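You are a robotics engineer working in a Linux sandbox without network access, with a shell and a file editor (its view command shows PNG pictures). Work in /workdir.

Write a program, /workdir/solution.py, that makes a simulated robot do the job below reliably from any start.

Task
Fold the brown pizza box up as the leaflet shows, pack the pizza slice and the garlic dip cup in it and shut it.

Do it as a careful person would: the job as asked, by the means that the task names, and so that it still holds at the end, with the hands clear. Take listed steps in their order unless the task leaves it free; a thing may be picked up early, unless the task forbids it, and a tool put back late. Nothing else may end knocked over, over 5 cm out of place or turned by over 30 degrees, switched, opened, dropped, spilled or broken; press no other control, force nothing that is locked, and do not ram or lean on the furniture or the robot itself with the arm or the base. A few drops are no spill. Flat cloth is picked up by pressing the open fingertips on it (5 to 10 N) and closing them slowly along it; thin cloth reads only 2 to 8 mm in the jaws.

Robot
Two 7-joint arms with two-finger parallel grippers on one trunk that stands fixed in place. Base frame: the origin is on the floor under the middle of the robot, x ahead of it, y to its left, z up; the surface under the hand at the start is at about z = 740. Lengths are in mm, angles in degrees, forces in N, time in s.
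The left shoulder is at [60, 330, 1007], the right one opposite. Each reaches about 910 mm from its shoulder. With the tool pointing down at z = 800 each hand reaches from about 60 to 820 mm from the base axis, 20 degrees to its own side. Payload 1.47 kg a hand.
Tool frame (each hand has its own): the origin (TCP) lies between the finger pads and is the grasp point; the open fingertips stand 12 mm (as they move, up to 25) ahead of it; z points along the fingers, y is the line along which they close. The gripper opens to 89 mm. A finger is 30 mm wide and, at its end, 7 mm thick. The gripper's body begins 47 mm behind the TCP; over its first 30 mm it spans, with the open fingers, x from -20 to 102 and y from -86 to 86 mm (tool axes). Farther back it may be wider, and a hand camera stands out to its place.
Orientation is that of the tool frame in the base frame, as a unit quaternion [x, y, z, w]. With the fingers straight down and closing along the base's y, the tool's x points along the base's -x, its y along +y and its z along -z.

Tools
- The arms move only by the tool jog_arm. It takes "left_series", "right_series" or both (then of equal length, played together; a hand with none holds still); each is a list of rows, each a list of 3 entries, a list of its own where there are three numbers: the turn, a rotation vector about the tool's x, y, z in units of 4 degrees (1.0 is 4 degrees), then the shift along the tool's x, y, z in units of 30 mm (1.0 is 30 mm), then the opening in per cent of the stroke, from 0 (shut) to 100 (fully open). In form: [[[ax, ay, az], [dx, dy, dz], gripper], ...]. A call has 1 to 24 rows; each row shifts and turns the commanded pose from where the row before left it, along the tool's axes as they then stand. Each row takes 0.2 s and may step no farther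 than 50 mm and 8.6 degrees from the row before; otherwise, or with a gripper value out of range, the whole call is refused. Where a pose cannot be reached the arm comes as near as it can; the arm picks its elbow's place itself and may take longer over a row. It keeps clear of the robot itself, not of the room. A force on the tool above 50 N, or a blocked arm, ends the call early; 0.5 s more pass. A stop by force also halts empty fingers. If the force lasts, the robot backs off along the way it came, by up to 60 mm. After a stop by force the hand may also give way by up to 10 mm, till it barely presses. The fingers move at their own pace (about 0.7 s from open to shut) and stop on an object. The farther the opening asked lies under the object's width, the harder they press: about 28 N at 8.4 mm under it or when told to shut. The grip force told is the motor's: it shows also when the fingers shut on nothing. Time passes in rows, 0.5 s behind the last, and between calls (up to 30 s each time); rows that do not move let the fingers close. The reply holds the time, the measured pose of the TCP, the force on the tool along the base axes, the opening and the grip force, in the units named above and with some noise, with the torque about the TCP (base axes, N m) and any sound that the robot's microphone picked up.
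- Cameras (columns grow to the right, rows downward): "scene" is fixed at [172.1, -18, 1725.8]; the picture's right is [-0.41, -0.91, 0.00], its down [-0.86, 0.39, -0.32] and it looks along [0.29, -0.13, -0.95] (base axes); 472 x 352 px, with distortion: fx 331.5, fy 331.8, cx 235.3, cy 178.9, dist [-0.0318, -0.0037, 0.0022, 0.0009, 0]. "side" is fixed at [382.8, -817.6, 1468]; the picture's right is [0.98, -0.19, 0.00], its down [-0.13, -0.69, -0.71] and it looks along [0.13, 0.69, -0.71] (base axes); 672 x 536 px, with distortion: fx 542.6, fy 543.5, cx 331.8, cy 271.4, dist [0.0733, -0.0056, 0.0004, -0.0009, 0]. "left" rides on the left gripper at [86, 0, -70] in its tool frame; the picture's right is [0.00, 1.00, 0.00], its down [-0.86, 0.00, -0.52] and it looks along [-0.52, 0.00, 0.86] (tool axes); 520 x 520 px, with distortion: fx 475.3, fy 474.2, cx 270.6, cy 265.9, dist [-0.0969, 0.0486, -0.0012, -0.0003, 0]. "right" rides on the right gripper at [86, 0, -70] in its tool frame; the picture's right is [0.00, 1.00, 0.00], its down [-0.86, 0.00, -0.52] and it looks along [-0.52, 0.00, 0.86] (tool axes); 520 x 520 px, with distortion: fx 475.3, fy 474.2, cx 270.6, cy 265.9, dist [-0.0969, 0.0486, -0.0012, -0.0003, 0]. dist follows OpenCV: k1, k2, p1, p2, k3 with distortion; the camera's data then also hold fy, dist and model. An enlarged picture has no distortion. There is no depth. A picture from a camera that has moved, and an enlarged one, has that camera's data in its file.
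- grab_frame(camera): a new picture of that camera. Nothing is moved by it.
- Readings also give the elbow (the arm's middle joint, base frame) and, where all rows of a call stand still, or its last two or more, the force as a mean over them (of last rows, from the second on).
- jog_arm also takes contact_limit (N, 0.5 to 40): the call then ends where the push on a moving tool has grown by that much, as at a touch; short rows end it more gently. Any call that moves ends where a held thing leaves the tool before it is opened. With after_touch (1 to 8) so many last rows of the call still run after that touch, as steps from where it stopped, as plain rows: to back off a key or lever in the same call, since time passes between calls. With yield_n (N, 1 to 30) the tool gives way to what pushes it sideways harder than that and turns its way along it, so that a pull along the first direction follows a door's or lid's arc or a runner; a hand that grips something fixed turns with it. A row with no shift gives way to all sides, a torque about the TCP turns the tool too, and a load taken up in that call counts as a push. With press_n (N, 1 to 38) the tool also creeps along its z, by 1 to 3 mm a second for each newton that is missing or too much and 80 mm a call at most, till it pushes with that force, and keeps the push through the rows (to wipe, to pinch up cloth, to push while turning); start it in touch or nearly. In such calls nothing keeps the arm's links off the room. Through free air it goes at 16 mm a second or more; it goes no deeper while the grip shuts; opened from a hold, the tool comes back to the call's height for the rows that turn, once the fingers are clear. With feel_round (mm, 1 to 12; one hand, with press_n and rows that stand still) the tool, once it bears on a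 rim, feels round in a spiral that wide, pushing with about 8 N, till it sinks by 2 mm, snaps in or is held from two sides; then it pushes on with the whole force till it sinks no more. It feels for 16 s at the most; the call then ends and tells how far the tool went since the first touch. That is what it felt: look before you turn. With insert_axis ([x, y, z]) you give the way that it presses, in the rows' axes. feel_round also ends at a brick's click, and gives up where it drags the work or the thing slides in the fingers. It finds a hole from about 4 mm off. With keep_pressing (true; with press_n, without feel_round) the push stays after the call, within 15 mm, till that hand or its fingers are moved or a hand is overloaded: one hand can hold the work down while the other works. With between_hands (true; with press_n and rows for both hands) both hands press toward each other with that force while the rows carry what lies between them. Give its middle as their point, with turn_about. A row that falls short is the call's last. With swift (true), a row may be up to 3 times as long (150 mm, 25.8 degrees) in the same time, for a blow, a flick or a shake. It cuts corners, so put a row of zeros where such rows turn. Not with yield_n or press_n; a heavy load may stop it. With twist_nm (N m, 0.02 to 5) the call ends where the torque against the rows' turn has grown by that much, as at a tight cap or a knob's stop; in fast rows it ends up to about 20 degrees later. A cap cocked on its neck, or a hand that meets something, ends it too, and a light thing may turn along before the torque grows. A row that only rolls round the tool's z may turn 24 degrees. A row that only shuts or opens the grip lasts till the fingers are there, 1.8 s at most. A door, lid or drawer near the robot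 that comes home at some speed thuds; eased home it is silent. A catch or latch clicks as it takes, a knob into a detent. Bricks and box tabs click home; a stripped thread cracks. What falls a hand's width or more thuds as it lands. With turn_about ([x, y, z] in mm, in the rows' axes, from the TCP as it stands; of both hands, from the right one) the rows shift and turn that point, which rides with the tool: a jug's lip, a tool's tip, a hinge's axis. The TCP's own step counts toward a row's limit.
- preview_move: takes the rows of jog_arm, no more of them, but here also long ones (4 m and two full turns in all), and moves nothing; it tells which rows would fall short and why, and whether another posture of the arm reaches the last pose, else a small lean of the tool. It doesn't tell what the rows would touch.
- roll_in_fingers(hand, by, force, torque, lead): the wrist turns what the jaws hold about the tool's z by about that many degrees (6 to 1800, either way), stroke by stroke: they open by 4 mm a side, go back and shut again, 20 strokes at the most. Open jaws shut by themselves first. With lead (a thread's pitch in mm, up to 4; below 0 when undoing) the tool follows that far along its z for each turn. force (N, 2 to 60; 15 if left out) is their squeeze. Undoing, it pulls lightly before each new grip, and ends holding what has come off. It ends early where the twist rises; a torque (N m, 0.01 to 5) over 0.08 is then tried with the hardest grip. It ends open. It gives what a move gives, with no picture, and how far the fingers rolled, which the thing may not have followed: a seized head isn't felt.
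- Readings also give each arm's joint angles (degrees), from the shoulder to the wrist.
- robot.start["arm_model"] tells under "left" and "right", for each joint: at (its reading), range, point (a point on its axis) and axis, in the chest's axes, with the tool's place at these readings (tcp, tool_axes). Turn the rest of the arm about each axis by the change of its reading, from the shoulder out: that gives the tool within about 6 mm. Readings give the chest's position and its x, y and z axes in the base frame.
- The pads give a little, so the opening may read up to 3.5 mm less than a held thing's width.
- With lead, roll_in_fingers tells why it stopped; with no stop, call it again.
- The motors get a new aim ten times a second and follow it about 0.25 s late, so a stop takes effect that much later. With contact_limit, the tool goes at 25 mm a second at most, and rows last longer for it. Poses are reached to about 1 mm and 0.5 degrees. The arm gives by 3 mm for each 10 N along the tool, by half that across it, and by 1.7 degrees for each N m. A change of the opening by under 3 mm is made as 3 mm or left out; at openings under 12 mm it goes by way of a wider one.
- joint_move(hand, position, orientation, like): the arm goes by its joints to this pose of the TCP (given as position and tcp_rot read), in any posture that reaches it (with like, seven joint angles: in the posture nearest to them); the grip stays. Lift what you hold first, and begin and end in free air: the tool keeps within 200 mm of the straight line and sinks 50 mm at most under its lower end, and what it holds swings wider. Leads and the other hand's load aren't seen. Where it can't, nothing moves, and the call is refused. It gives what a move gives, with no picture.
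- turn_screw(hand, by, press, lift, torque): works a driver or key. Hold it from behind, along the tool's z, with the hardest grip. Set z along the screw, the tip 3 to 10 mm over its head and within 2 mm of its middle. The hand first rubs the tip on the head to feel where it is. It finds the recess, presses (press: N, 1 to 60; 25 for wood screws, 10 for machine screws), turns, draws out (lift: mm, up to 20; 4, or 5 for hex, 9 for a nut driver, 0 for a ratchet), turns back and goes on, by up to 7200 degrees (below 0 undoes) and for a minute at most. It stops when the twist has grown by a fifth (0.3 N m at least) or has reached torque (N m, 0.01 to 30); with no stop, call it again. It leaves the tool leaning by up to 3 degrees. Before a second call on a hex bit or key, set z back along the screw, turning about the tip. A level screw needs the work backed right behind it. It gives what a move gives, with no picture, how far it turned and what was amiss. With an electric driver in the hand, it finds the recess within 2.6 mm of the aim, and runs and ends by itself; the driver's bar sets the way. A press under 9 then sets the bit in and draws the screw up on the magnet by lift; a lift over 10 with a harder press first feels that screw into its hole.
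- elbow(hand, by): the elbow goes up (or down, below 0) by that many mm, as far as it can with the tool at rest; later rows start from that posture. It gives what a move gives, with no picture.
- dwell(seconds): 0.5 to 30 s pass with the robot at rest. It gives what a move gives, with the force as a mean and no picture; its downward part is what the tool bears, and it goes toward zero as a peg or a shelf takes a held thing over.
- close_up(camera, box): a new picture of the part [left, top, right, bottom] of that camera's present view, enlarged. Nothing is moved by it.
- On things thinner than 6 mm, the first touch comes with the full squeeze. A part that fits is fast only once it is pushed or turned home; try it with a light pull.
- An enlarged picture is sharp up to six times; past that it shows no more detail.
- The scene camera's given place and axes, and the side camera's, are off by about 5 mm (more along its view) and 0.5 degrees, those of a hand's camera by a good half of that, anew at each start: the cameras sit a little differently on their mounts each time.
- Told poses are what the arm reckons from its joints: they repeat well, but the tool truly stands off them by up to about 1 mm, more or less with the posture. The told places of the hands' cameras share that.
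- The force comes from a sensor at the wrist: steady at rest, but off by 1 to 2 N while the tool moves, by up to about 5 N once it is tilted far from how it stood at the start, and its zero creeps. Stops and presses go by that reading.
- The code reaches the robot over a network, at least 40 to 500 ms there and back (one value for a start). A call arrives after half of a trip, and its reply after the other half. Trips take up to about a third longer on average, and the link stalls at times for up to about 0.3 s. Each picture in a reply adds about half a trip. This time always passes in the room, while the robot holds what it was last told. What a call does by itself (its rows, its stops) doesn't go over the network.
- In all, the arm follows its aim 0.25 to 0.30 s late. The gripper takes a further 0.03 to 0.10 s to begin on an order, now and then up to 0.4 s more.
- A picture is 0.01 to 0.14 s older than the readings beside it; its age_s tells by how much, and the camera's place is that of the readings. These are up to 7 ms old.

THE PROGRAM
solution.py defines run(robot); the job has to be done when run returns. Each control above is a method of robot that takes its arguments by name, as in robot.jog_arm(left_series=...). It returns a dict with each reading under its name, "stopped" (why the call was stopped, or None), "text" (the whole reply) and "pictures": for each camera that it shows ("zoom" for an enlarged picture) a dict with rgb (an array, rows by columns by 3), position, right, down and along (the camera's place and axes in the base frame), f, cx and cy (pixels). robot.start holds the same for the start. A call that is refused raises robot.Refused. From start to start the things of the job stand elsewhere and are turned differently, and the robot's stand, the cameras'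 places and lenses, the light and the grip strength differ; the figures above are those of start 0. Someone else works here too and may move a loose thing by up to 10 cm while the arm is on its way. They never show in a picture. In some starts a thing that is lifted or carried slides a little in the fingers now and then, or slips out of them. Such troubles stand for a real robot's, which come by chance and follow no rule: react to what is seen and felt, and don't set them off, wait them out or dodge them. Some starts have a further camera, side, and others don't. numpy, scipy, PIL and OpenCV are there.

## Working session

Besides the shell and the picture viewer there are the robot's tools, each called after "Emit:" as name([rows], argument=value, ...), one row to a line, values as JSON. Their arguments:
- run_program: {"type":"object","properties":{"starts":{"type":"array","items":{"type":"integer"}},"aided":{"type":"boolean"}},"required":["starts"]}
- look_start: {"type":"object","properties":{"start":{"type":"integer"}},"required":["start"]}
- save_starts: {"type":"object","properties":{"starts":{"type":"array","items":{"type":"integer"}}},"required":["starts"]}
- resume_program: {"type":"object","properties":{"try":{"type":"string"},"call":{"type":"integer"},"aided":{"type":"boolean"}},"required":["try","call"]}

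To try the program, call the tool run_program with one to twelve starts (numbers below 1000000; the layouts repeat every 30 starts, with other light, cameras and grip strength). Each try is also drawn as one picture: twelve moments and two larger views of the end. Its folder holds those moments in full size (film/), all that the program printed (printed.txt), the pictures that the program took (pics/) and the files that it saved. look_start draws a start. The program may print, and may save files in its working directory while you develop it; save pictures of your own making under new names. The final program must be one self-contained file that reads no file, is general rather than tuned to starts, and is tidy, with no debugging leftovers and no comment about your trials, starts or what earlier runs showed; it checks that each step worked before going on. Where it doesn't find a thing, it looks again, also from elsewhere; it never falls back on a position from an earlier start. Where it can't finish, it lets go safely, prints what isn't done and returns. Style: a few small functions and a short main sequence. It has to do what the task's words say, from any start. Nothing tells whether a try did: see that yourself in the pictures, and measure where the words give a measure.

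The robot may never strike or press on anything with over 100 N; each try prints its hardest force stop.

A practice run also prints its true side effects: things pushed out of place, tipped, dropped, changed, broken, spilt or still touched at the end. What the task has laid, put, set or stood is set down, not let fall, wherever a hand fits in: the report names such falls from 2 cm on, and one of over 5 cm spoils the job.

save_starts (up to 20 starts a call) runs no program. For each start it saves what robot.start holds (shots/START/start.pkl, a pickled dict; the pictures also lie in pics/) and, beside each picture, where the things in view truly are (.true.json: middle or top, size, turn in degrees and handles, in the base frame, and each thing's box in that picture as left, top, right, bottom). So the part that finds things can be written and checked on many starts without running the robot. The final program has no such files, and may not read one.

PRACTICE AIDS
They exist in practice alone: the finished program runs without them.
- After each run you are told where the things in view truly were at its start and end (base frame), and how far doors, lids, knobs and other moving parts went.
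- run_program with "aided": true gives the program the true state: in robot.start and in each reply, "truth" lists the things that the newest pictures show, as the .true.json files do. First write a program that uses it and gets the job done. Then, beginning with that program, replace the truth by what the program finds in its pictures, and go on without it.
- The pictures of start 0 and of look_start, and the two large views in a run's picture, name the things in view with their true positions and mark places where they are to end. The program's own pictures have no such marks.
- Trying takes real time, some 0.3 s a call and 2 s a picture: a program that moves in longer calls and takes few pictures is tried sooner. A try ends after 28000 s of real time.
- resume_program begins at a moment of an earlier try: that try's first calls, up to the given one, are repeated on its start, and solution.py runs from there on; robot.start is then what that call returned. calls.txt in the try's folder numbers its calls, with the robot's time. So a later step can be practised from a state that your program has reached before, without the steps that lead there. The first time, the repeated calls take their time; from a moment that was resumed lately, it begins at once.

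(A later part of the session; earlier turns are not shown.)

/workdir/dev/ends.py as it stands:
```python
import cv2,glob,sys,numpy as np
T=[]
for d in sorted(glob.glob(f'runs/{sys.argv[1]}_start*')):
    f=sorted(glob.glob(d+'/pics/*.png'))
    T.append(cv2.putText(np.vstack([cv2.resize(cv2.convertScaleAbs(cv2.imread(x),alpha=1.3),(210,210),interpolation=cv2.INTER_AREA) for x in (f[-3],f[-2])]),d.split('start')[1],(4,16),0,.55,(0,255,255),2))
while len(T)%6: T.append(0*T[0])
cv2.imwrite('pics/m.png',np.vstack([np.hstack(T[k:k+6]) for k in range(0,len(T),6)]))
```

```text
truly, parts that move: brown pizza box right side turns from 90 (shut) to 0 (open) degrees: 0 at the start, 0 to 156.6 on the way, 90.4 at the end; brown pizza box right front ear turns from 90 (shut) to 0 (open) degrees: -0 at the start, -64.7 to 145.5 on the way, 89.6 at the end; brown pizza box right back ear turns from 90 (shut) to 0 (open) degrees: 0 at the start, -64.7 to 152.3 on the way, 89.4 at the end; brown pizza box inner wall turns from 90 (shut) to 0 (open) degrees: 0 at the start, -1.4 to 110.5 on the way, 97.9 at the end; brown pizza box back wall turns from 90 (shut) to 0 (open) degrees: -0 at the start, -0.2 to 90.5 on the way, 87.5 at the end; brown pizza box wall top turns from 90 (shut) to 0 (open) degrees: -0 at the start, -0.4 to 97.4 on the way, 81.1 at the end; brown pizza box front wall turns from 90 (shut) to 0 (open) degrees: -0 at the start, -0.1 to 90.6 on the way, 89.5 at the end; brown pizza box left side turns from 90 (shut) to 0 (open) degrees: 0 at the start, 0 to 150.8 on the way, 90.5 at the end
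The box is folded, packed and shut.

start 252: the program ran to its end; ended at 880 s after 406 calls; force stops 0; side effects: none; picture: runs/105_start252/film.png
truly, at the start (base frame, mm): brown pizza box middle [456.0, -121.0, 741.0], turned 170.0 degrees; pizza slice middle [574.0, 193.0, 750.0], turned -77.0 degrees; brown pizza box inside top [455.0, -122.0, 743.0], turned 170.0 degrees; garlic dip cup middle [404.0, 149.0, 752.0], turned 108.0 degrees; brown pizza box right side middle [347.0, -101.0, 741.0], turned to 0.0 degrees (shut 90.0, open 0.0); brown pizza box back wall middle [435.0, -235.0, 741.0], turned to -0.0 degrees (shut 90.0, open 0.0); brown pizza box left side middle [565.0, -140.0, 741.0], turned to 0.0 degrees (shut 90.0, open 0.0); brown pizza box front wall middle [476.0, -7.0, 741.0], turned to -0.0 degrees (shut 90.0, open 0.0); brown pizza box right back ear middle [327.0, -215.0, 741.0], turned to 0.0 degrees (shut 90.0, open 0.0); brown pizza box inner wall middle [485.0, 47.0, 741.0], turned to 0.0 degrees (shut 90.0, open 0.0); brown pizza box left back ear middle [544.0, -253.0, 741.0], turned to 0.0 degrees (shut 90.0, open 0.0); brown pizza box wall top middle [480.0, 20.0, 741.0], turned to -0.0 degrees (shut 90.0, open 0.0); brown pizza box right front ear middle [367.0, 14.0, 741.0], turned to -0.0 degrees (shut 90.0, open 0.0); brown pizza box left front ear middle [585.0, -24.0, 741.0], turned to -0.0 degrees (shut 90.0, open 0.0); brown pizza box lid middle [416.0, -343.0, 741.0], turned to 0.0 degrees (shut 90.0, open 0.0); brown pizza box right lid wing middle [317.0, -329.0, 741.0], turned to 0.0 degrees (shut 90.0, open 0.0)
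truly, at the end (base frame, mm): brown pizza box middle [450.0, -125.0, 741.0], turned 177.0 degrees; pizza slice middle [418.0, -128.0, 753.0], turned 177.0 degrees; brown pizza box inside top [450.0, -127.0, 743.0], turned 177.0 degrees; garlic dip cup middle [486.0, -133.0, 755.0], turned 154.0 degrees; brown pizza box wall top middle [454.0, -37.0, 790.0], turned to 81.2 degrees (shut 90.0, open 0.0); brown pizza box front wall middle [454.0, -33.0, 766.0], turned to 89.5 degrees (shut 90.0, open 0.0); brown pizza box inner wall middle [453.0, -40.0, 767.0], turned to 97.8 degrees (shut 90.0, open 0.0); brown pizza box lid flap middle [453.0, -45.0, 763.0], turned to 85.1 degrees (shut 90.0, open 0.0); brown pizza box right front ear middle [397.0, -34.0, 765.0], turned to 89.6 degrees (shut 90.0, open 0.0); brown pizza box left front ear middle [511.0, -39.0, 766.0], turned to 89.6 degrees (shut 90.0, open 0.0); brown pizza box lid middle [449.0, -132.0, 786.0], turned to 94.6 degrees (shut 90.0, open 0.0); brown pizza box right lid wing middle [369.0, -126.0, 767.0], turned to 95.4 degrees (shut 90.0, open 0.0); brown pizza box right side middle [364.0, -121.0, 766.0], turned to 90.5 degrees (shut 90.0, open 0.0); brown pizza box left lid wing middle [530.0, -133.0, 767.0], turned to 95.8 degrees (shut 90.0, open 0.0); brown pizza box left side middle [536.0, -129.0, 766.0], turned to 89.6 degrees (shut 90.0, open 0.0); brown pizza box back wall middle [446.0, -218.0, 766.0], turned to 87.5 degrees (shut 90.0, open 0.0)
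truly, parts that move: brown pizza box right side turns from 90 (shut) to 0 (open) degrees: 0 at the start, 0 to 156.8 on the way, 90.5 at the end; brown pizza box back wall turns from 90 (shut) to 0 (open) degrees: -0 at the start, -0.1 to 90.5 on the way, 87.5 at the end; brown pizza box left side turns from 90 (shut) to 0 (open) degrees: 0 at the start, 0 to 147.6 on the way, 89.6 at the end; brown pizza box front wall turns from 90 (shut) to 0 (open) degrees: -0 at the start, -0.2 to 90.6 on the way, 89.5 at the end; brown pizza box right back ear turns from 90 (shut) to 0 (open) degrees: 0 at the start, -65.6 to 149.2 on the way, 89.5 at the end; brown pizza box inner wall turns from 90 (shut) to 0 (open) degrees: 0 at the start, 0 to 105.1 on the way, 97.8 at the end; brown pizza box left back ear turns from 90 (shut) to 0 (open) degrees: 0 at the start, -31.2 to 150.2 on the way, 89.4 at the end; brown pizza box wall top turns from 90 (shut) to 0 (open) degrees: -0 at the start, -0.3 to 96.9 on the way, 81.2 at the end
The box is folded, packed and shut.

start 253: the program ran to its end; ended at 857 s after 428 calls; force stops 0; side effects: none; picture: runs/105_start253/film.png
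truly, at the start (base frame, mm): brown pizza box middle [369.0, -182.0, 741.0], turned -178.0 degrees; pizza slice middle [493.0, 158.0, 750.0], turned 92.0 degrees; brown pizza box inside top [369.0, -183.0, 743.0], turned -178.0 degrees; garlic dip cup middle [434.0, 63.0, 752.0], turned -105.0 degrees; brown pizza box inner wall middle [363.0, -12.0, 741.0], turned to 0.0 degrees (shut 90.0, open 0.0); brown pizza box back wall middle [373.0, -297.0, 741.0], turned to -0.0 degrees (shut 90.0, open 0.0); brown pizza box wall top middle [364.0, -39.0, 741.0], turned to -0.0 degrees (shut 90.0, open 0.0); brown pizza box left front ear middle [475.0, -60.0, 741.0], turned to -0.0 degrees (shut 90.0, open 0.0); brown pizza box left back ear middle [484.0, -293.0, 741.0], turned to 0.0 degrees (shut 90.0, open 0.0); brown pizza box front wall middle [365.0, -66.0, 741.0], turned to -0.0 degrees (shut 90.0, open 0.0); brown pizza box left side middle [480.0, -178.0, 741.0], turned to 0.0 degrees (shut 90.0, open 0.0); brown pizza box right back ear middle [263.0, -301.0, 741.0], turned to 0.0 degrees (shut 90.0, open 0.0); brown pizza box right side middle [258.0, -186.0, 741.0], turned to 0.0 degrees (shut 90.0, open 0.0); brown pizza box lid middle [377.0, -408.0, 741.0], turned to 0.0 degrees (shut 90.0, open 0.0); brown pizza box left lid wing middle [478.0, -407.0, 741.0], turned to 0.0 degrees (shut 90.0, open 0.0); brown pizza box right lid wing middle [277.0, -415.0, 741.0], turned to 0.0 degrees (shut 90.0, open 0.0)
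truly, at the end (base frame, mm): brown pizza box middle [451.0, -108.0, 741.0], turned -175.0 degrees; pizza slice middle [422.0, -117.0, 753.0], turned 5.0 degrees; brown pizza box inside top [451.0, -109.0, 743.0], turned -175.0 degrees; garlic dip cup middle [485.0, -111.0, 755.0], turned -44.0 degrees; brown pizza box wall top middle [443.0, -20.0, 790.0], turned to 81.9 degrees (shut 90.0, open 0.0); brown pizza box front wall middle [443.0, -16.0, 766.0], turned to 89.5 degrees (shut 90.0, open 0.0); brown pizza box inner wall middle [444.0, -23.0, 767.0], turned to 97.2 degrees (shut 90.0, open 0.0); brown pizza box lid flap middle [444.0, -28.0, 763.0], turned to 85.1 degrees (shut 90.0, open 0.0); brown pizza box left front ear middle [501.0, -15.0, 766.0], turned to 89.6 degrees (shut 90.0, open 0.0); brown pizza box right front ear middle [387.0, -25.0, 765.0], turned to 89.6 degrees (shut 90.0, open 0.0); brown pizza box lid middle [452.0, -115.0, 786.0], turned to 94.6 degrees (shut 90.0, open 0.0); brown pizza box left lid wing middle [532.0, -105.0, 767.0], turned to 94.9 degrees (shut 90.0, open 0.0); brown pizza box right lid wing middle [371.0, -119.0, 767.0], turned to 94.9 degrees (shut 90.0, open 0.0); brown pizza box right side middle [365.0, -115.0, 766.0], turned to 90.4 degrees (shut 90.0, open 0.0); brown pizza box left side middle [537.0, -100.0, 766.0], turned to 89.6 degrees (shut 90.0, open 0.0); brown pizza box back wall middle [459.0, -200.0, 766.0], turned to 87.5 degrees (shut 90.0, open 0.0)
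truly, parts that move: brown pizza box inner wall turns from 90 (shut) to 0 (open) degrees: 0 at the start, 0 to 104.9 on the way, 97.2 at the end; brown pizza box back wall turns from 90 (shut) to 0 (open) degrees: -0 at the start, -0.8 to 90.5 on the way, 87.5 at the end; brown pizza box wall top turns from 90 (shut) to 0 (open) degrees: -0 at the start, -0.3 to 95.2 on the way, 81.9 at the end; brown pizza box left front ear turns from 90 (shut) to 0 (open) degrees: -0 at the start, -47.1 to 145.6 on the way, 89.6 at the end; brown pizza box left back ear turns from 90 (shut) to 0 (open) degrees: 0 at the start, -47 to 152.4 on the way, 89.4 at the end; brown pizza box front wall turns from 90 (shut) to 0 (open) degrees: -0 at the start, -0.2 to 90.5 on the way, 89.5 at the end; brown pizza box left side turns from 90 (shut) to 0 (open) degrees: 0 at the start, 0 to 151.6 on the way, 89.6 at the end; brown pizza box right back ear turns from 90 (shut) to 0 (open) degrees: 0 at the start, -67.1 to 151.8 on the way, 89.4 at the end
The box is folded, packed and shut.

start 259: the program ran to its end; ended at 865 s after 427 calls; force stops 0; side effects: none; picture: runs/105_start259/film.png
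truly, at the start (base frame, mm): brown pizza box middle [484.0, -17.0, 741.0], turned -179.0 degrees; pizza slice middle [528.0, 315.0, 750.0], turned 83.0 degrees; brown pizza box inside top [484.0, -19.0, 743.0], turned -179.0 degrees; garlic dip cup middle [536.0, 229.0, 752.0], turned -94.0 degrees; brown pizza box back wall middle [485.0, -133.0, 741.0], turned to -0.0 degrees (shut 90.0, open 0.0); brown pizza box right side middle [373.0, -19.0, 741.0], turned to 0.0 degrees (shut 90.0, open 0.0); brown pizza box right back ear middle [375.0, -134.0, 741.0], turned to 0.0 degrees (shut 90.0, open 0.0); brown pizza box left side middle [594.0, -16.0, 741.0], turned to 0.0 degrees (shut 90.0, open 0.0); brown pizza box front wall middle [482.0, 98.0, 741.0], turned to -0.0 degrees (shut 90.0, open 0.0); brown pizza box left back ear middle [596.0, -131.0, 741.0], turned to 0.0 degrees (shut 90.0, open 0.0); brown pizza box right front ear middle [372.0, 99.0, 741.0], turned to -0.0 degrees (shut 90.0, open 0.0); brown pizza box wall top middle [482.0, 126.0, 741.0], turned to -0.0 degrees (shut 90.0, open 0.0); brown pizza box lid middle [487.0, -244.0, 741.0], turned to 0.0 degrees (shut 90.0, open 0.0); brown pizza box inner wall middle [482.0, 153.0, 741.0], turned to 0.0 degrees (shut 90.0, open 0.0); brown pizza box left front ear middle [593.0, 101.0, 741.0], turned to -0.0 degrees (shut 90.0, open 0.0); brown pizza box right lid wing middle [386.0, -248.0, 741.0], turned to 0.0 degrees (shut 90.0, open 0.0)
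truly, at the end (base frame, mm): brown pizza box middle [462.0, -121.0, 741.0], turned -179.0 degrees; pizza slice middle [431.0, -130.0, 753.0], turned 1.0 degrees; brown pizza box inside top [462.0, -123.0, 743.0], turned -179.0 degrees; garlic dip cup middle [498.0, -126.0, 755.0], turned -61.0 degrees; brown pizza box wall top middle [461.0, -33.0, 790.0], turned to 81.5 degrees (shut 90.0, open 0.0); brown pizza box front wall middle [461.0, -30.0, 766.0], turned to 89.5 degrees (shut 90.0, open 0.0); brown pizza box inner wall middle [461.0, -37.0, 767.0], turned to 97.5 degrees (shut 90.0, open 0.0); brown pizza box lid flap middle [461.0, -41.0, 763.0], turned to 85.1 degrees (shut 90.0, open 0.0); brown pizza box right front ear middle [404.0, -34.0, 765.0], turned to 89.6 degrees (shut 90.0, open 0.0); brown pizza box left front ear middle [518.0, -32.0, 766.0], turned to 89.6 degrees (shut 90.0, open 0.0); brown pizza box lid middle [462.0, -128.0, 786.0], turned to 94.6 degrees (shut 90.0, open 0.0); brown pizza box right side middle [376.0, -123.0, 766.0], turned to 90.9 degrees (shut 90.0, open 0.0); brown pizza box right lid wing middle [382.0, -127.0, 767.0], turned to 95.1 degrees (shut 90.0, open 0.0); brown pizza box left lid wing middle [542.0, -125.0, 767.0], turned to 95.6 degrees (shut 90.0, open 0.0); brown pizza box left side middle [549.0, -120.0, 766.0], turned to 89.7 degrees (shut 90.0, open 0.0); brown pizza box back wall middle [464.0, -214.0, 766.0], turned to 87.5 degrees (shut 90.0, open 0.0)
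truly, parts that move: brown pizza box back wall turns from 90 (shut) to 0 (open) degrees: -0 at the start, -0.1 to 90.5 on the way, 87.5 at the end; brown pizza box right side turns from 90 (shut) to 0 (open) degrees: 0 at the start, 0 to 156.9 on the way, 90.9 at the end; brown pizza box right back ear turns from 90 (shut) to 0 (open) degrees: 0 at the start, -65.6 to 151.2 on the way, 89.5 at the end; brown pizza box left side turns from 90 (shut) to 0 (open) degrees: 0 at the start, 0 to 147.6 on the way, 89.7 at the end; brown pizza box front wall turns from 90 (shut) to 0 (open) degrees: -0 at the start, -0.1 to 90.5 on the way, 89.5 at the end; brown pizza box left back ear turns from 90 (shut) to 0 (open) degrees: 0 at the start, -31.4 to 149.6 on the way, 89.4 at the end; brown pizza box right front ear turns from 90 (shut) to 0 (open) degrees: -0 at the start, -65.7 to 145.7 on the way, 89.6 at the end; brown pizza box wall top turns from 90 (shut) to 0 (open) degrees: -0 at the start, -0 to 97.3 on the way, 81.5 at the end
The box is folded, packed and shut.

start 266: the program ran to its end; ended at 838 s after 454 calls; force stops 0; side effects: none; picture: runs/105_start266/film.png
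truly, at the start (base frame, mm): brown pizza box middle [388.0, -192.0, 741.0], turned -173.0 degrees; pizza slice middle [365.0, 185.0, 750.0], turned 151.0 degrees; brown pizza box inside top [388.0, -194.0, 743.0], turned -173.0 degrees; garlic dip cup middle [536.0, 110.0, 752.0], turned 152.0 degrees; brown pizza box back wall middle [402.0, -307.0, 741.0], turned to -0.0 degrees (shut 90.0, open 0.0); brown pizza box left side middle [498.0, -179.0, 741.0], turned to 0.0 degrees (shut 90.0, open 0.0); brown pizza box right side middle [278.0, -206.0, 741.0], turned to 0.0 degrees (shut 90.0, open 0.0); brown pizza box left back ear middle [512.0, -293.0, 741.0], turned to 0.0 degrees (shut 90.0, open 0.0); brown pizza box right back ear middle [293.0, -320.0, 741.0], turned to 0.0 degrees (shut 90.0, open 0.0); brown pizza box inner wall middle [367.0, -24.0, 741.0], turned to 0.0 degrees (shut 90.0, open 0.0); brown pizza box front wall middle [374.0, -77.0, 741.0], turned to -0.0 degrees (shut 90.0, open 0.0); brown pizza box lid middle [416.0, -417.0, 741.0], turned to 0.0 degrees (shut 90.0, open 0.0); brown pizza box left front ear middle [483.0, -62.0, 741.0], turned to -0.0 degrees (shut 90.0, open 0.0); brown pizza box wall top middle [371.0, -50.0, 741.0], turned to -0.0 degrees (shut 90.0, open 0.0); brown pizza box right front ear middle [264.0, -89.0, 741.0], turned to -0.0 degrees (shut 90.0, open 0.0); brown pizza box left lid wing middle [516.0, -408.0, 741.0], turned to 0.0 degrees (shut 90.0, open 0.0)
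truly, at the end (base frame, mm): brown pizza box middle [439.0, -118.0, 741.0], turned -179.0 degrees; pizza slice middle [406.0, -124.0, 753.0], turned -179.0 degrees; brown pizza box inside top [439.0, -119.0, 743.0], turned -179.0 degrees; garlic dip cup middle [474.0, -124.0, 755.0], turned -162.0 degrees; brown pizza box wall top middle [437.0, -29.0, 790.0], turned to 81.4 degrees (shut 90.0, open 0.0); brown pizza box front wall middle [437.0, -26.0, 766.0], turned to 89.5 degrees (shut 90.0, open 0.0); brown pizza box inner wall middle [437.0, -33.0, 767.0], turned to 97.7 degrees (shut 90.0, open 0.0); brown pizza box lid flap middle [437.0, -37.0, 763.0], turned to 85.1 degrees (shut 90.0, open 0.0); brown pizza box right front ear middle [380.0, -31.0, 765.0], turned to 89.6 degrees (shut 90.0, open 0.0); brown pizza box left front ear middle [494.0, -28.0, 765.0], turned to 89.6 degrees (shut 90.0, open 0.0); brown pizza box lid middle [439.0, -125.0, 786.0], turned to 94.6 degrees (shut 90.0, open 0.0); brown pizza box right side middle [353.0, -120.0, 766.0], turned to 90.7 degrees (shut 90.0, open 0.0); brown pizza box right lid wing middle [358.0, -124.0, 767.0], turned to 94.3 degrees (shut 90.0, open 0.0); brown pizza box left side middle [525.0, -115.0, 766.0], turned to 90.4 degrees (shut 90.0, open 0.0); brown pizza box left lid wing middle [520.0, -120.0, 767.0], turned to 94.4 degrees (shut 90.0, open 0.0); brown pizza box back wall middle [441.0, -210.0, 766.0], turned to 87.5 degrees (shut 90.0, open 0.0)
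truly, parts that move: brown pizza box back wall turns from 90 (shut) to 0 (open) degrees: -0 at the start, -0.1 to 90.5 on the way, 87.5 at the end; brown pizza box left side turns from 90 (shut) to 0 (open) degrees: 0 at the start, 0 to 149.3 on the way, 90.4 at the end; brown pizza box right side turns from 90 (shut) to 0 (open) degrees: 0 at the start, 0 to 155.9 on the way, 90.7 at the end; brown pizza box left back ear turns from 90 (shut) to 0 (open) degrees: 0 at the start, -38 to 150.8 on the way, 89.4 at the end; brown pizza box right back ear turns from 90 (shut) to 0 (open) degrees: 0 at the start, -62.5 to 151.8 on the way, 89.5 at the end; brown pizza box inner wall turns from 90 (shut) to 0 (open) degrees: 0 at the start, -1.2 to 100.2 on the way, 97.7 at the end; brown pizza box front wall turns from 90 (shut) to 0 (open) degrees: -0 at the start, -0.1 to 90.5 on the way, 89.5 at the end; brown pizza box lid turns from 90 (shut) to 0 (open) degrees: 0 at the start, -1.4 to 94.7 on the way, 94.6 at the end
The box is folded, packed and shut.
```

```bash
cd /workdir; python3 dev/ends.py 105; cmp solution.py runs/105_start266/solution.py && cmp solution.py /tmp/solution_104.py && echo same; grep -nE '#D|open\(|imwrite|pickle|truth|start [0-9]' solution.py; grep -n "print(" solution.py; grep -v "folded, packed" runs/10[45]_*/printed.txt
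```

```text
same
1117:            print(f"{name}: {trouble}")
1127:            print("Not done:", ", ".join(name for name, *_ in STEPS[number:]))
1129:    print("The box is folded, packed and shut.")
runs/104_start234/printed.txt:pack the slice: the pizza slice is not between the fingers
runs/105_start247/printed.txt:pack the slice: stopped in row 7 (left hand): the held thing left the tool; the commanded pose is now the measured one
```

View /workdir/pics/m.png

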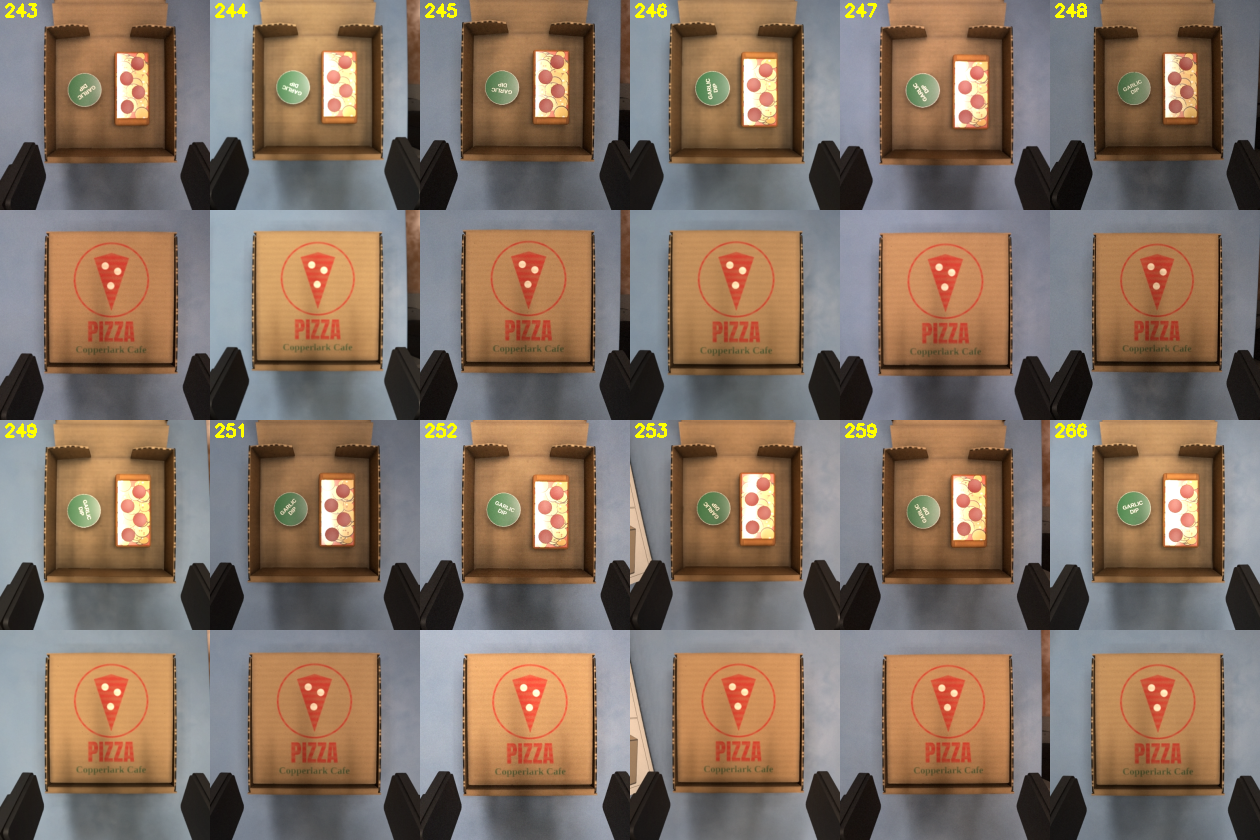

